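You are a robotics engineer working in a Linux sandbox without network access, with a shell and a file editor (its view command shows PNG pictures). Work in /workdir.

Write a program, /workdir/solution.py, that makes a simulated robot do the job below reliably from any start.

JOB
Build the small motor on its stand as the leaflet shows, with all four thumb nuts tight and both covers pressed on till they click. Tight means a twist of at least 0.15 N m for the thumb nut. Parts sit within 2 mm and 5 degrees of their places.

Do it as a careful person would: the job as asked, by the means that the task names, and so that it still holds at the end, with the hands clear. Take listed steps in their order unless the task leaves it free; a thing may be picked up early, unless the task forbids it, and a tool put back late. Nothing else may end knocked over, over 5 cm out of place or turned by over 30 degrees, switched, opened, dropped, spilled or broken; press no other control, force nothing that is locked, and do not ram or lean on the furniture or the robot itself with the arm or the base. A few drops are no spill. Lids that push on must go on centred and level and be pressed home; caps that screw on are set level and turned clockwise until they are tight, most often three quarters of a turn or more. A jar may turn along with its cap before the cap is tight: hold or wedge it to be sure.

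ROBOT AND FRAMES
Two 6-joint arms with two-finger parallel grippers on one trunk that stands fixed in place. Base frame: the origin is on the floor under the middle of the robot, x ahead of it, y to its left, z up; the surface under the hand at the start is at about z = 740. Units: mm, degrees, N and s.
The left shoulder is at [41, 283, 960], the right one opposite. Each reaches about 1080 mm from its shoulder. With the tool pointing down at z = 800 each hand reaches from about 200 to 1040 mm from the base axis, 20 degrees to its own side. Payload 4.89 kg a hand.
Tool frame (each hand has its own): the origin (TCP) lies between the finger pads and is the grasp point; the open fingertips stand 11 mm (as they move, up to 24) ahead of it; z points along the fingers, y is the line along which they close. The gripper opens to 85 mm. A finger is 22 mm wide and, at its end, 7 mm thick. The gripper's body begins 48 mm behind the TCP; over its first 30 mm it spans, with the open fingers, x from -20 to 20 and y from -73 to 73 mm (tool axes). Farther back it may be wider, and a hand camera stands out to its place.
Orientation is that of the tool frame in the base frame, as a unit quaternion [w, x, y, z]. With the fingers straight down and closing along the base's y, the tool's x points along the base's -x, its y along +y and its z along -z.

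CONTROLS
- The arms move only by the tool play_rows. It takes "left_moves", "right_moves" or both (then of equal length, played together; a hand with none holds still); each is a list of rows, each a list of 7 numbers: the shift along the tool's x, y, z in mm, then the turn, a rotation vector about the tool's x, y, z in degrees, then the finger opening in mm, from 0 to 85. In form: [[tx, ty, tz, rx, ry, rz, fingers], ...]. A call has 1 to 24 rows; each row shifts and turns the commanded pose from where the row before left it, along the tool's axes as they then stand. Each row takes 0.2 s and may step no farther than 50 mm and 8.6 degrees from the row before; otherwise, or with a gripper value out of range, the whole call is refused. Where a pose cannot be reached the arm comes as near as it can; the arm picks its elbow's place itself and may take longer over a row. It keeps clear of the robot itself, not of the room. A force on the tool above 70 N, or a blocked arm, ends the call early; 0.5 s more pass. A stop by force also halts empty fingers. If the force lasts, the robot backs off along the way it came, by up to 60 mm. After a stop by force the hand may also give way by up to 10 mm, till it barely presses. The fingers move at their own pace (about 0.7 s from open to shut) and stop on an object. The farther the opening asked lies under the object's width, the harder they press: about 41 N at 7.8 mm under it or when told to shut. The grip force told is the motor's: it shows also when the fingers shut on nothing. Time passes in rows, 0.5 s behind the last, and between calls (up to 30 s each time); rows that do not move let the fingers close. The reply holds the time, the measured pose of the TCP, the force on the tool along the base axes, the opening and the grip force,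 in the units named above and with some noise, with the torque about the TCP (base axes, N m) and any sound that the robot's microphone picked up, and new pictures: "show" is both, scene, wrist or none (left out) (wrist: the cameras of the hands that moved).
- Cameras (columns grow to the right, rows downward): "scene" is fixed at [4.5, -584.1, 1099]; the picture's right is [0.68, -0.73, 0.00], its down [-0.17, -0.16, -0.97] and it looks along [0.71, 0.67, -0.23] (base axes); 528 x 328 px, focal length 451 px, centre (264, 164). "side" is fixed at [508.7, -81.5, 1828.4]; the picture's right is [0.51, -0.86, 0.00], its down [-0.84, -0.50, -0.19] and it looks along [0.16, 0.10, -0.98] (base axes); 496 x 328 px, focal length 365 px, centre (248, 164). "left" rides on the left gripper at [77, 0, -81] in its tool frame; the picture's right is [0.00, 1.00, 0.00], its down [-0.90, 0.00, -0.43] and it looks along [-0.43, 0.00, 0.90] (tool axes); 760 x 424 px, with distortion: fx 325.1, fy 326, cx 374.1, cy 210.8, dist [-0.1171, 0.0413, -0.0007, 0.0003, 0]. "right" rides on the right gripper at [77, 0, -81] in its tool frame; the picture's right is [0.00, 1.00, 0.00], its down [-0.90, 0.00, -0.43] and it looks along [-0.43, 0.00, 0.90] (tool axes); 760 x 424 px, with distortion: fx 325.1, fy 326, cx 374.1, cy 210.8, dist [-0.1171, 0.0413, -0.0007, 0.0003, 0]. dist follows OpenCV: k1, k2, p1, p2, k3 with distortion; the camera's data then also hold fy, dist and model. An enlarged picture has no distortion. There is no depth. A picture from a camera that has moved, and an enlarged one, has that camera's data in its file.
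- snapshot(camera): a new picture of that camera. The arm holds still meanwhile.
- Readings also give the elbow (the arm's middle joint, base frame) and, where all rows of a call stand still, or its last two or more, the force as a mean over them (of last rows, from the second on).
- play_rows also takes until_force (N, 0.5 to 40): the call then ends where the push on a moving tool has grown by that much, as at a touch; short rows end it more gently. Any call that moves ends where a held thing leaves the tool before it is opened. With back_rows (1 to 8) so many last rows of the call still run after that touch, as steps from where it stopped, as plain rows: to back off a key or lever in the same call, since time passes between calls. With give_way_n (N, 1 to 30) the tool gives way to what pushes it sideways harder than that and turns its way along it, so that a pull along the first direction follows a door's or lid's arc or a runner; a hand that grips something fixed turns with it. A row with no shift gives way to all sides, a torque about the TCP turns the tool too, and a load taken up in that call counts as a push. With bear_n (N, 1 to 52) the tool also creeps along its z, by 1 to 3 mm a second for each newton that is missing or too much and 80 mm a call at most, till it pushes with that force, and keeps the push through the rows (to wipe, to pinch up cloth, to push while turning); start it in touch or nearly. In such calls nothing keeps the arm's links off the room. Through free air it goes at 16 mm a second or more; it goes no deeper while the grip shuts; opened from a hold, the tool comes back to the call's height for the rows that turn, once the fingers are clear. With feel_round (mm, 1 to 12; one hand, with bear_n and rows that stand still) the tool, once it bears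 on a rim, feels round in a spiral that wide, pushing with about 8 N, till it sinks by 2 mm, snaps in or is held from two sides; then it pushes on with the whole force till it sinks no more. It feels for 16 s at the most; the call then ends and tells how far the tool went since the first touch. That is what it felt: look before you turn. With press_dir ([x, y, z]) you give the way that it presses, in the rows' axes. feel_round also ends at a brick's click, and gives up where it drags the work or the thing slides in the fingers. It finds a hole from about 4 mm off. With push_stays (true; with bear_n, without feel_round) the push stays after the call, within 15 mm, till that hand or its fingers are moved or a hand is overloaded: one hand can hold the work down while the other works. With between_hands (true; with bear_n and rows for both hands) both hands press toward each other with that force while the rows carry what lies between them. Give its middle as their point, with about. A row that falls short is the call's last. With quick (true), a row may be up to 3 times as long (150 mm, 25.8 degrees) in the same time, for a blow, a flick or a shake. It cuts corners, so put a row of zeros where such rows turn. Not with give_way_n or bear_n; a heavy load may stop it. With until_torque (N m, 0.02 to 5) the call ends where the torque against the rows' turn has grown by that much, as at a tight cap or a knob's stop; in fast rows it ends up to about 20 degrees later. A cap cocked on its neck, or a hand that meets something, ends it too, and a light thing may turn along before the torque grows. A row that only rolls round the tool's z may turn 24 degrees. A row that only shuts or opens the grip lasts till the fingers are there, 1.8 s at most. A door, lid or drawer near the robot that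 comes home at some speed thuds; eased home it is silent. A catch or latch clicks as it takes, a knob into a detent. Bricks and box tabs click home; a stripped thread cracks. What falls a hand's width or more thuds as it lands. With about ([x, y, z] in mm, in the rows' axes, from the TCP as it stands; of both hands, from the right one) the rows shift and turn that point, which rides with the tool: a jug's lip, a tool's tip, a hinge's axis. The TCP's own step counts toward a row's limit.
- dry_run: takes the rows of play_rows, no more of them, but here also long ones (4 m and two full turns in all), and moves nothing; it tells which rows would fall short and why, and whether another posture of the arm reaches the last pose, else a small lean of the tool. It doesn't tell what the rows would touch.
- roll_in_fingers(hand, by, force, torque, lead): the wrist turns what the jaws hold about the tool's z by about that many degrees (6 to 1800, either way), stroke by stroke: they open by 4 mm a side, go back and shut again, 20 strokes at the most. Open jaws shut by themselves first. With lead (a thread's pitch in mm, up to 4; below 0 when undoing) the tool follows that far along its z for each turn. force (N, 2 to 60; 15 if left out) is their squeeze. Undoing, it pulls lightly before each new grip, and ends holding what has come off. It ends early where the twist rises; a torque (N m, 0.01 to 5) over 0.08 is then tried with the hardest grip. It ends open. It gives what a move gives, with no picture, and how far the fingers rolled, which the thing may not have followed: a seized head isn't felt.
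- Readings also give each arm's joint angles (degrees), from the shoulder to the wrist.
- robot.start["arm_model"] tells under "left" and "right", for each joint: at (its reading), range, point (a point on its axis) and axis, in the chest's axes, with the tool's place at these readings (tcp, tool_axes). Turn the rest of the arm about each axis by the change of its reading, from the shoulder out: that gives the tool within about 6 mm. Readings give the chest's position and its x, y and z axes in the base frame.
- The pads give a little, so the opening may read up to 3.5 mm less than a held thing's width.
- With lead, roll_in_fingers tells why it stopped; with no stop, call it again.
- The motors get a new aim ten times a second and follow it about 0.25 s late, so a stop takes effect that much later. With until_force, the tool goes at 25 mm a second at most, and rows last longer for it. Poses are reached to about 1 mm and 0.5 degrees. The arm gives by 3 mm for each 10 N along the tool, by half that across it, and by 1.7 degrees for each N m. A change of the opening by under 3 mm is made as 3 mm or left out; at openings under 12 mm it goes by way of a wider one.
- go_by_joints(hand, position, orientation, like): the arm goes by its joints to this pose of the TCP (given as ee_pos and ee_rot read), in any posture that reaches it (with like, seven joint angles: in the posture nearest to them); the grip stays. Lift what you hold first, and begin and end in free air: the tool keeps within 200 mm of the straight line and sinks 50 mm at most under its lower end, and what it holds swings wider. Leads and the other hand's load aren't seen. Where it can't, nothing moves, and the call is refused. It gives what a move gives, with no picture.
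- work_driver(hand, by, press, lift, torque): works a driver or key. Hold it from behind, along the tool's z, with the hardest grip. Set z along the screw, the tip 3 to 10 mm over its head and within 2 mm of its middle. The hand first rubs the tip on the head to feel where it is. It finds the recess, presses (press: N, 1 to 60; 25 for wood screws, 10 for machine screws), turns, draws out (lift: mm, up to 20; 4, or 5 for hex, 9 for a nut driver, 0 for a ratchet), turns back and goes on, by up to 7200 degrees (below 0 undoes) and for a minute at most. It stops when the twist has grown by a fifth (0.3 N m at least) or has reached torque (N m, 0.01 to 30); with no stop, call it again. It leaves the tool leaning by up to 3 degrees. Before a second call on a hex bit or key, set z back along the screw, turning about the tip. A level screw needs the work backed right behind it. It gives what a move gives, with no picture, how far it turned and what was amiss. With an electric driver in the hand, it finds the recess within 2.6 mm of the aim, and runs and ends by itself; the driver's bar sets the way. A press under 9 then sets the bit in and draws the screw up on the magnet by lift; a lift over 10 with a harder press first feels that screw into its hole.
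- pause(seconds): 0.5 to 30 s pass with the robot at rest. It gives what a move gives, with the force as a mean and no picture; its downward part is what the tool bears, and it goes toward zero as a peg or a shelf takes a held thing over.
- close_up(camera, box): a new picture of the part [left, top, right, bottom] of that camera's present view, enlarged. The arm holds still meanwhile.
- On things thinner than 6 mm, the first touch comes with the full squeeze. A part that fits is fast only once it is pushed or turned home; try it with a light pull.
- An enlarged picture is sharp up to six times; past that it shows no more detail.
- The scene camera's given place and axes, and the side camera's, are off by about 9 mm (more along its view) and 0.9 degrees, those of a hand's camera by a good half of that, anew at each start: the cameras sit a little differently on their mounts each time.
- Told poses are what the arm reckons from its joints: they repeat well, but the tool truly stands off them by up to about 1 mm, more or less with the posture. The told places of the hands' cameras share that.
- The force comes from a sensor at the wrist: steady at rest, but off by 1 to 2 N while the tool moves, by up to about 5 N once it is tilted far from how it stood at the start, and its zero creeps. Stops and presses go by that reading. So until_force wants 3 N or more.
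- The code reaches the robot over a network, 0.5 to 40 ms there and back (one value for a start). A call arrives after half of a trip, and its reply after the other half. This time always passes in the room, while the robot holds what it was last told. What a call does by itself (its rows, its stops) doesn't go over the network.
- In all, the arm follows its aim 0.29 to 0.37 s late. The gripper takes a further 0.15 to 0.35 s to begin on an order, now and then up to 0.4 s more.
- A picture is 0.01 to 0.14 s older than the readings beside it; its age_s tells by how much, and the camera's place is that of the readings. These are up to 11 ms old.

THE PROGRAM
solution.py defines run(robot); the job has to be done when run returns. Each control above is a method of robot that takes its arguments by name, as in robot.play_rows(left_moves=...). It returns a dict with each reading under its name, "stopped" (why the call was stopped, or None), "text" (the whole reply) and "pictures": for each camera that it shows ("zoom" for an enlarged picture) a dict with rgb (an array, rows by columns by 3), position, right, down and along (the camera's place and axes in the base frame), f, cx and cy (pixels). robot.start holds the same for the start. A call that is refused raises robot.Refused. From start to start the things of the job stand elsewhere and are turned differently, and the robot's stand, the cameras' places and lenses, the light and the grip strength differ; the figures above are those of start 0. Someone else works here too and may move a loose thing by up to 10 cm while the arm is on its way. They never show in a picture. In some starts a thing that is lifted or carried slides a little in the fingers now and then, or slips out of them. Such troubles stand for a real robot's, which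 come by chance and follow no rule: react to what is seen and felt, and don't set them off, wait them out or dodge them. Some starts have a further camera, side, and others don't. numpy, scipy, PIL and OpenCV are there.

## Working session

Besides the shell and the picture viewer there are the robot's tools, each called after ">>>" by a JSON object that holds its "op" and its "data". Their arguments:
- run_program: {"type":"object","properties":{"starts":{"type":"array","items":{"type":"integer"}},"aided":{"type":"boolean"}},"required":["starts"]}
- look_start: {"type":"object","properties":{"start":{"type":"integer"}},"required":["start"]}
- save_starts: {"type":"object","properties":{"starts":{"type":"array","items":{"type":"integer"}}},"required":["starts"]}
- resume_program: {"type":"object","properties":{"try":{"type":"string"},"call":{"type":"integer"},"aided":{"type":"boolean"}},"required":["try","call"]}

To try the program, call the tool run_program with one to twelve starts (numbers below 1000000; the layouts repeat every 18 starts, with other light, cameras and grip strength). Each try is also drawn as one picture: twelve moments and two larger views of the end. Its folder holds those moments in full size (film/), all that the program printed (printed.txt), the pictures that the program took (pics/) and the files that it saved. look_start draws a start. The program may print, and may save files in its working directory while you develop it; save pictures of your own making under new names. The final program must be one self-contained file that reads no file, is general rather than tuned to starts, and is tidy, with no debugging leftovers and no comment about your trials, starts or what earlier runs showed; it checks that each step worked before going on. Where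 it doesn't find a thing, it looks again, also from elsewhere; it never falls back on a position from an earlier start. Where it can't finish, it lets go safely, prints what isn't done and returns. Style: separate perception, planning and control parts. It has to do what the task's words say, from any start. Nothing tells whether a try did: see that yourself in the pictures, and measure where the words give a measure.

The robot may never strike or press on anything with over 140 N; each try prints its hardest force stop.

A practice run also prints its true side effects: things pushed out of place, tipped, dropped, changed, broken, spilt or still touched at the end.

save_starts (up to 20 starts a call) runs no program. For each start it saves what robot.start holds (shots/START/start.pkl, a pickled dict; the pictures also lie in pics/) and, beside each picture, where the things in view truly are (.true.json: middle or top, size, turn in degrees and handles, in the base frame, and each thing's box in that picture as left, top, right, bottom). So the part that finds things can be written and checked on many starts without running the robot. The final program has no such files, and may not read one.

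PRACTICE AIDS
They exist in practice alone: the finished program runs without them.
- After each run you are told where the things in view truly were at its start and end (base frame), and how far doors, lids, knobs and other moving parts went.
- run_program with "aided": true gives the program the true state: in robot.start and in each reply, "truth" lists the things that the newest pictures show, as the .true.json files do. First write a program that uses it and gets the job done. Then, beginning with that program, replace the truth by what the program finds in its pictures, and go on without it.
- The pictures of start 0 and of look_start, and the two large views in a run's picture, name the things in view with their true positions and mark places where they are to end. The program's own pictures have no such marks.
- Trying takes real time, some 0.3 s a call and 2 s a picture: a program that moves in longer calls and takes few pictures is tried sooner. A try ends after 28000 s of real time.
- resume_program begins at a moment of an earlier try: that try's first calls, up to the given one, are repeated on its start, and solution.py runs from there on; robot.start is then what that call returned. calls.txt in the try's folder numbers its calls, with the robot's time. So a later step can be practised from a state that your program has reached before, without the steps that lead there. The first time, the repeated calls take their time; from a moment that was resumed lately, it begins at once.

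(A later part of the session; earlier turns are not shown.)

```bash
cd /workdir; ls dev dev/src; wc -l dev/src/*
```

```text
dev:
base.py
build.py
cal0.py
cal1.py
cal2.py
cal_left.pkl
dbg.py
dbg0.py
dims.py
dims2.py
fingers.pkl
leaflets.pkl
lib.py
map_013_start2.pkl
map_016_start1.pkl
map_016_start10.pkl
map_016_start13.pkl
map_016_start3.pkl
map_016_start5.pkl
mont.py
old
pm.py
src
stands.py
t_cap.py
t_col.py
t_det.py
t_ik.py
t_lf.py
t_mod.py
t_mod2.py
t_mod3.py
t_nut.py
t_p2.py
t_plan.py
t_post.py
t_stray.py
t_sv.py
t_sv2.py
t_sv3.py
t_v.py
truth.py
x1.py
x2.py
x3.py
x4.py
x5.py
x6.py
x7.py

dev/src:
10_geometry.py
20_models.py
30_vision.py
35_detect.py
36_fallen.py
40_planning.py
50_control.py
60_job.py
  204 dev/src/10_geometry.py
  173 dev/src/20_models.py
  224 dev/src/30_vision.py
  256 dev/src/35_detect.py
   40 dev/src/36_fallen.py
  322 dev/src/40_planning.py
  216 dev/src/50_control.py
  464 dev/src/60_job.py
 1899 total
```

```bash
cd /workdir; cat dev/src/10_geometry.py dev/src/20_models.py
```

```text
"""Builds the small motor on its stand, step by step as its leaflet shows.

Perception fits edge models of the parts to pictures of the hand cameras, planning picks the arm
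and the grip for each part, and control moves the arms and feels each part home.
Units: mm, degrees, N, in the robot's base frame unless said otherwise.
"""
import contextlib
import copy
import functools
import itertools
from dataclasses import dataclass

import cv2
import numpy as np
from scipy import ndimage
from scipy.spatial.transform import Rotation

# =================================================================================================
# Geometry
# =================================================================================================

UP = np.array([0.0, 0.0, 1.0])
TABLE_Z = 740.0


def vec(*values):
    return np.array(values, float)


def turn(x=0.0, y=0.0, z=0.0):
    """The rotation matrix of a rotation vector given in degrees."""
    return cv2.Rodrigues(np.radians(vec(x, y, z)))[0]


def turn_vector(R):
    return np.degrees(Rotation.from_matrix(R).as_rotvec())


def wrap(angle, period=360.0):
    return (angle + period / 2) % period - period / 2


def unit(v):
    return v / np.maximum(np.linalg.norm(v, axis=-1, keepdims=True), 1e-9)


class Pose:
    """A frame: its origin p and its axes, the columns of R."""

    def __init__(self, p=(0, 0, 0), R=None):
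        self.p = np.array(p, float)
        self.R = np.eye(3) if R is None else R

    def __matmul__(self, other):
        return Pose(self.apply(other.p), self.R @ other.R)

    def apply(self, points):
        return np.asarray(points, float) @ self.R.T + self.p

    def local(self, points):
        return (np.asarray(points, float) - self.p) @ self.R

    def inverse(self):
        return Pose(-self.p @ self.R, self.R.T)

    def shifted(self, shift):
        return Pose(self.p + shift, self.R)

    def raised(self, height):
        return self.shifted(UP * height)

    def nudged(self, step):
        """Shifted by step[:3] and turned by step[3:] about its origin, along the parent's axes."""
        return Pose(self.p + step[:3], turn(*step[3:6]) @ self.R)

    @property
    def yaw(self):
        return float(np.degrees(np.arctan2(self.R[1, 0], self.R[0, 0])))

    @property
    def tilt(self):
        return float(np.degrees(np.arccos(np.clip(self.R[2, 2], -1, 1))))


def upright(p, yaw=0.0):
    return Pose(p, turn(z=yaw))


def hand_down(yaw=0.0, lean=0.0):
    """Tool axes with the fingers down, the camera looking toward yaw and the tips leant that way."""
    return turn(z=yaw) @ turn(y=180.0 - lean)


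def hand_yaw(R):
    return float(np.degrees(np.arctan2(-R[0, 1], R[1, 1])))


def fingertip(opening):
    """How far the fingertips stand ahead of the TCP; the linkage swings them out as they shut."""
    return np.sqrt(57.5 ** 2 - (opening / 2 - 5.5) ** 2) - 33.0


# =================================================================================================
# Shapes: solids that know their own edges and what they hide
# =================================================================================================

def ring(radius, z, at=(0, 0), arc=(0, 360)):
    """Points and tangents along a level circle."""
    count = int(np.clip(radius * 5, 28, 110) * (arc[1] - arc[0]) / 360) + 1
    a = np.radians(arc[0] + (arc[1] - arc[0]) * (np.arange(count) + 0.5) / count)
    c, s = np.cos(a), np.sin(a)
    return np.column_stack([at[0] + radius * c, at[1] + radius * s, z + 0 * a, -s, c, 0 * a])


def line(a, b, spacing=1.5):
    """Points and tangents along a straight edge."""
    a, b = vec(*a), vec(*b)
    count = max(3, int(np.linalg.norm(b - a) / spacing))
    t = (np.arange(count)[:, None] + 0.5) / count
    return np.hstack([a + t * (b - a), np.tile(unit(b - a), (count, 1))])


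def frame(half_x, half_y, z, at=(0, 0), corner=0.0, spacing=1.5):
    """Points and tangents round a level rectangle, with rounded corners if they are large."""
    x, y, edges = half_x - corner, half_y - corner, []
    for s in (-1, 1):
        edges.append(line((at[0] - x, at[1] + s * half_y, z), (at[0] + x, at[1] + s * half_y, z), spacing))
        edges.append(line((at[0] + s * half_x, at[1] - y, z), (at[0] + s * half_x, at[1] + y, z), spacing))
    if corner > 3:
        for k, (sx, sy) in enumerate([(1, 1), (-1, 1), (-1, -1), (1, -1)]):
            edges.append(ring(corner, z, (at[0] + sx * x, at[1] + sy * y), (90 * k, 90 * k + 90)))
    return np.vstack(edges)


def prism_distance(across, z, low, high):
    """Signed distance to an upright prism, given the signed distance to its section."""
    along = np.maximum(low - z, z - high)
    return np.hypot(np.maximum(across, 0), np.maximum(along, 0)) + np.minimum(np.maximum(across, along), 0)


@dataclass
class Tube:
    """An upright cylinder, perhaps bored; with outline, its two sides count as edges."""
    radius: float
    low: float
    high: float
    bore: float = 0.0
    at: tuple = (0.0, 0.0)
    outline: bool = False

    def distance(self, p):
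        r = np.hypot(p[..., 0] - self.at[0], p[..., 1] - self.at[1])
        across = np.maximum(r - self.radius, self.bore - r) if self.bore else r - self.radius
        return prism_distance(across, p[..., 2], self.low, self.high)

    def hull(self):
        return np.vstack([ring(self.radius, z, self.at)[::2, :3] for z in (self.low, self.high)])

    def sides(self, eye):
        d = eye[:2] - self.at
        if not self.outline or np.hypot(*d) < self.radius + 8:
            return []
        toward, half = np.arctan2(d[1], d[0]), np.arccos(self.radius / np.hypot(*d))
        feet = [self.at + self.radius * vec(np.cos(a), np.sin(a)) for a in (toward - half, toward + half)]
        spacing = max(0.6, (self.high - self.low) / 24)
        return [line((*f, self.low + 0.8), (*f, self.high - 0.8), spacing) for f in feet]


@dataclass
class Block:
    """An upright box, its upright edges rounded by corner."""
    half_x: float
    half_y: float
    low: float
    high: float
    at: tuple = (0.0, 0.0)
    corner: float = 0.0

    def distance(self, p):
        dx = np.abs(p[..., 0] - self.at[0]) - self.half_x + self.corner
        dy = np.abs(p[..., 1] - self.at[1]) - self.half_y + self.corner
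        across = np.hypot(np.maximum(dx, 0), np.maximum(dy, 0)) + np.minimum(np.maximum(dx, dy), 0)
        return prism_distance(across - self.corner, p[..., 2], self.low, self.high)

    def hull(self):
        return np.array(list(itertools.product((self.at[0] - self.half_x, self.at[0] + self.half_x),
                                               (self.at[1] - self.half_y, self.at[1] + self.half_y),
                                               (self.low, self.high))), float)

    def sides(self, eye):
        return []


class Shape:
    """Edges to look for in a picture, and the solids that may hide them or stand in the way."""

    def __init__(self, edges=(), solids=()):
        self.edges, self.solids = list(edges), list(solids)

    def samples(self, eye):
        return np.vstack(self.edges + [e for solid in self.solids for e in solid.sides(eye)])

    def distance(self, points):
        return np.min([solid.distance(points) for solid in self.solids], axis=0)

# =================================================================================================
# Models of the parts, the fixtures and the hand. A part's origin is the middle of its foot.
# =================================================================================================

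MAT, BLACK, GREY, GOLD, RED, BLUE, GREEN, UNKNOWN = range(8)


def annulus(inner, outer, z):
    """Points spread over a level ring or disc."""
    return np.vstack([ring(r, z)[::3, :3] for r in np.linspace(inner, outer, 3)])


def panel(half_x, half_y, z, at=(0, 0)):
    """Points spread over a level rectangle."""
    return np.array([(at[0] + x, at[1] + y, z) for x in np.linspace(-half_x, half_x, 7)
                     for y in np.linspace(-half_y, half_y, 7)])


def wall(radius, low, high):
    """Points spread over the side of a cylinder."""
    return np.vstack([ring(radius, z)[::3, :3] for z in np.linspace(low, high, 3)])


def surround(half_x, half_y=None):
    """Points on the bench round a part."""
    return (ring(half_x, 0)[::2] if half_y is None else frame(half_x, half_y, 0, spacing=5))[:, :3]


def box_shape(half_x, half_y, height, more=()):
    posts = [line((x, y, 1), (x, y, height - 1)) for x in (-half_x + 0.15, half_x - 0.15)
             for y in (-half_y + 0.15, half_y - 0.15)]
    rims = [frame(half_x - 0.1, half_y - 0.1, z, corner=0.8, spacing=0.8) for z in (0.2, height - 0.2)]
    return Shape(rims + posts + list(more), [Block(half_x, half_y, 0, height)])


@dataclass(eq=False)
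class Kind:
    """A kind of part: how it looks and how it is held."""
    name: str
    count: int
    shape: Shape
    height: float
    radius: float  # of the circle that holds its footprint
    patches: list  # (points, colours, least share of the points that show one of the colours)
    widths: tuple  # between the pads, for a grip along its x and along its y; one value if round
    depth: float  # how far below its top the fingertips go where there is room
    period: float = 0.0  # the turn after which its outline repeats; 0 if round

    @property
    def bulk(self):
        """About how wide it looks, whichever way it lies."""
        return 1.15 * (self.radius ** 2 * self.height * (2.0 if self.period else np.pi)) ** (1 / 3)


RODS = [(35.0, 35.0), (35.0, -35.0), (-35.0, -35.0), (-35.0, 35.0)]
SCREWS = [(x, y) for x in (-6, 0, 6) for y in (-4, 4)]

BLOCK = Kind("terminal block", 1, box_shape(10, 9, 24, [ring(2, 24.6, at)[::2] for at in SCREWS]), 24.8, 13.5,
             [(frame(8.7, 7.7, 24)[:, :3], (GREEN,), 0.45),
              (np.array([(*at, 24.6) for at in SCREWS]), (GREY, MAT), 0.3), (surround(15, 14), (MAT,), 0.5)],
             (20.0, 18.0), 17.0, 180.0)
CAPACITOR = Kind("capacitor", 1, box_shape(13, 9, 26), 26.0, 16.0,
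                 [(panel(11, 7, 26), (GOLD,), 0.9), (frame(13.2, 9.2, 22, spacing=3)[:, :3], (GOLD,), 0.0),
                  (surround(18, 14), (MAT,), 0.5)], (26.0, 18.0), 17.0, 180.0)
LID = Kind("terminal box lid", 1, box_shape(29.6, 14.3, 26), 26.0, 33.0,
           [(panel(27, 12, 26), (GREY,), 0.9), (surround(35, 20), (MAT,), 0.6)], (59.2, 28.6), 16.0, 180.0)
BEARING = Kind("bearing", 2,
               Shape([ring(13.25, 9.6), ring(8.5, 9.6), ring(6.75, 10), ring(15.3, 10), ring(16, 9.2),
                      ring(16, 0.7)], [Tube(16, 0, 9.6, 6.1)]), 10.0, 16.0,
               [(annulus(10, 12, 10), (RED,), 0.6), (annulus(1, 4, 10), (BLACK, MAT, GREY), 0.6),
                (surround(22), (MAT,), 0.5)], (32.0,), 8.0)
STATOR = Kind("stator", 1,
              Shape([ring(37, 62.7), ring(39.7, 63), ring(20.4, 46)],
                    [Tube(41, 0, 60, 37.2), Tube(39.8, 0, 62.8, 37.2), Tube(37, 0, 46, 20.5), Tube(33, 46, 57, 24)]),
              64.0, 42.0,
              [(ring(38, 62.8)[:, :3], (BLUE,), 0.4), (annulus(26, 30, 58), (RED, GOLD, GREY, BLACK), 0.7),
               (surround(50), (MAT,), 0.5)], (82.5,), 24.0)
ROTOR = Kind("rotor", 1,
             Shape([ring(3.9, 132), ring(5, 130.8), ring(5.9, 114.4), ring(8.5, 94.2), ring(16.5, 82.1),
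                    ring(20, 76), ring(19.9, 45)],
                   [Tube(5, 114, 131, outline=True), Tube(6, 94, 114, outline=True),
                    Tube(8.6, 82, 94, outline=True), Tube(16.5, 38, 82), Tube(20, 45, 76, outline=True),
                    Tube(6, 0, 38, outline=True)]), 132.0, 20.0,
             [(annulus(10.5, 15.5, 82.3), (GREY,), 0.7), (wall(20.3, 50, 72), (BLACK, GREY, MAT), 0.0),
              (ring(24, 77)[::2, :3], (MAT,), 0.5), (annulus(1, 3, 132), (GREY, BLACK), 0.5)], (10.0,), 15.0)
SHIELD = Kind("rear end shield", 1,
              Shape([frame(44, 44, 11, corner=8, spacing=2), frame(44, 44, 3, corner=8, spacing=3),
                     ring(6.8, 21.6), ring(19.9, 23), ring(20.6, 22)] + [ring(2.7, 11, at) for at in RODS],
                    [Block(44, 44, 3, 11, corner=8), Tube(20.6, 11, 22.5, 6.9)]), 23.0, 59.0,
              [(frame(39, 39, 11, corner=14, spacing=4)[:, :3], (GREY,), 0.85), (annulus(10, 18, 23), (GREY,), 0.8),
               (annulus(0.5, 3, 22), (BLACK, MAT), 0.3), (surround(51, 51), (MAT,), 0.6)], (41.0, 41.0), 10.0, 90.0)
SLEEVE = Kind("spacer sleeve", 4,
              Shape([ring(6.1, 12), ring(6.45, 11.5), ring(2.85, 11.2), ring(6.45, 0.4)],
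                    [Tube(6.45, 0, 11.7, 2.9, outline=True)]), 12.0, 6.5,
              [(annulus(1, 4.5, 12), (BLACK,), 0.8), (wall(6.6, 4, 9), (BLACK,), 0.0),
               (surround(11.5), (MAT,), 0.7)], (12.9,), 9.0)
NUT = Kind("thumb nut", 4,
           Shape([ring(2.85, 9.1), ring(3.55, 10), ring(10.2, 10), ring(10.7, 9.3), ring(10.7, 0.5)],
                 [Tube(10.7, 0, 9.6, 2.9, outline=True)]), 10.0, 11.0,
           [(annulus(5, 9, 10), (GOLD,), 0.8), (surround(15.5), (MAT,), 0.7)], (21.4,), 8.0)
WHEEL = Kind("encoder wheel", 1,
             Shape([ring(5.05, 13.4), ring(8.4, 14), ring(9, 13.3), ring(16.9, 1.5), ring(9, 1.5)],
                   [Tube(9, 1.5, 13.6, 5.1, outline=True), Tube(17, 0, 1.5, 5.1)]), 14.0, 17.0,
             [(annulus(6.3, 7.7, 14), (GOLD,), 0.6), (annulus(11, 15.5, 1.5), (GREY, BLACK), 0.6),
              (surround(22), (MAT,), 0.5)], (18.0,), 10.0)
COVER = Kind("encoder cover", 1,
             Shape([ring(21.9, 36.3), ring(23.45, 34.8), ring(23.45, 0.6)], [Tube(23.45, 0.5, 35, outline=True)]),
             36.0, 23.5,
             [(annulus(4, 20, 36), (BLACK, GREY), 0.85), (wall(23.7, 6, 30), (BLACK,), 0.0),
              (surround(30), (MAT,), 0.6)],
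             (46.9,), 19.0)
KINDS = [STATOR, SHIELD, ROTOR, COVER, LID, CAPACITOR, BEARING, WHEEL, BLOCK, NUT, SLEEVE]

# The stand's origin is the middle of the front end shield's upper face; the terminal box lies toward -x.
STAND_HEIGHT = 44.4
BOX_X = -72.1
ROD_TOP = 96.0
ROD_SOLIDS = [Tube(2.5, 0, ROD_TOP - 1.5, at=at, outline=True) for at in RODS]
BASE_PLATE, FRONT_PLATE = Block(95, 75, -STAND_HEIGHT, -34.4, (-25, 0)), Block(44, 44, -8, 0, corner=8)
STAND = Shape([frame(44, 44, 0, corner=8, spacing=2), ring(7.1, 0), ring(17.05, 7.5), ring(19.9, 7.4),
               ring(35.4, 2.5)] + [ring(1.6, ROD_TOP - 0.2, at) for at in RODS],
              [BASE_PLATE, Block(51, 51, -STAND_HEIGHT, -3), FRONT_PLATE, Tube(20, 0, 7.4, 16.5),
               Block(15, 30, -8, 0, (BOX_X, 0)), Block(12, 27.4, 0, 8.7, (BOX_X, 0))] + ROD_SOLIDS)
PLAIN = [BASE_PLATE, FRONT_PLATE] + SHIELD.shape.solids  # grey faces on which a fallen part stands out
ROD_TIP = Shape([ring(1.6, 12.0 - 0.2)], [Tube(1.6, 0, 11.5)])  # in the frame of a nut that is home
PITCH = 0.8
MOTOR_BOUNDS = Block(48, 48, -5, ROD_TOP).hull()
STAND_PATCHES = [(annulus(22, 40, 0), (GREY,), 0.8), (panel(7, 22, 8, (BOX_X, 0)), (BLACK,), 0.6),
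                 (np.vstack([panel(1, 8, -3, (47.5 * s, 38 * t)) for s in (-1, 1) for t in (-1, 1)]
                            + [panel(8, 1, -3, (38 * s, 47.5 * t)) for s in (-1, 1) for t in (-1, 1)]),
                  (RED, GOLD), 0.4)]

POST = Kind("rotor rest", 1,
            Shape([ring(6, 43.3), ring(16, 43.3), frame(30, 30, 3)], [Tube(16, 0, 43, 6), Block(30, 30, 0, 3)]),
            43.3, 43.0,
            [(annulus(8.5, 14, 43.3), (GREY,), 0.8), (frame(25, 25, 3, spacing=4)[:, :3], (GREY,), 0.8),
             (annulus(0.5, 3, 43.3), (BLACK, MAT), 0.3), (surround(36, 36), (MAT,), 0.5)], (32.0,), 0.0, 90.0)

# The leaflet is a tent; its origin is the middle of the foot of its front, which leans back along +x.
LEAFLET_FRONT = Pose(R=turn(y=30.0))
LEAFLET_SHEET = Shape([], [Block(3, 217, -5, 312, (3, 0))])
LEAFLET_FLOOR = Shape([], [Block(150, 217, 0, 8, (160, 0))])
LEAFLET_PATCHES = [
    (LEAFLET_FRONT.apply([(0, y, 4) for y in range(-205, 206, 10)]), (GREY,), 0.6),
    (LEAFLET_FRONT.apply([(0, y, z) for y in (-208, 208) for z in range(10, 120, 8)]), (GREY,), 0.6),
    (LEAFLET_FRONT.apply([(0, y, z) for y in range(-200, 201, 25) for z in (20, 45, 70)]), (GREY,), 0.5),
    (np.array([(-7.0, y, 0) for y in range(-225, 226, 10)]), (MAT,), 0.6),
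    (np.array([(x, y, 0.0) for x in (0, 4, 8, 12) for y in (-230, -224, 224, 230)]), (MAT,), 0.0)]

CAMERA_MOUNT = Pose((77.0, 0.0, -81.0), turn(y=-25.5) @ turn(z=90.0))  # in the tool frame, as told


def hand_solids(opening):
    """The gripper's pads, finger links, body and camera, in the tool frame."""
    half, tip, solids = opening / 2, fingertip(opening), []
    for s in (-1, 1):
        solids += [Block(11, 3.75, tip - 37.5, tip, (0, s * (half + 3.75))),
                   Block(8, 4, tip - 38, tip - 7, (0, s * (half + 11))),
                   Block(14, 15, tip - 58, tip - 37, (0, s * (half + 17)))]
    reach = max(half + 32, 62)
    return solids + [Block(20, max(half + 14, 22), -70, tip - 39), Block(14, reach, -100, tip - 52),
                     Block(20, 43, -100, -66), Tube(39, -150, -92), Block(14, 20, -115, -80, (-40, 0)),
                     Block(17, 16, -108, -73, (79, 0)), Block(18, 12, -118, -92, (50, 0))]


def pad_shape(opening):
    """The bright side faces of the two pads, as the hand's own camera sees them."""
    half, tip, edges = opening / 2, fingertip(opening), []
    for s in (-1, 1):
        edges += [line((11, s * (half + y), tip - 34), (11, s * (half + y), tip - 6), 1.0) for y in (1.55, 6.8)]
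        edges += [line((11, s * (half + 2), tip - z), (11, s * (half + 6.4), tip - z), 0.4) for z in (2.25, 36.3)]
    return Shape(edges, [Block(1, 1, -1, 0)])
```

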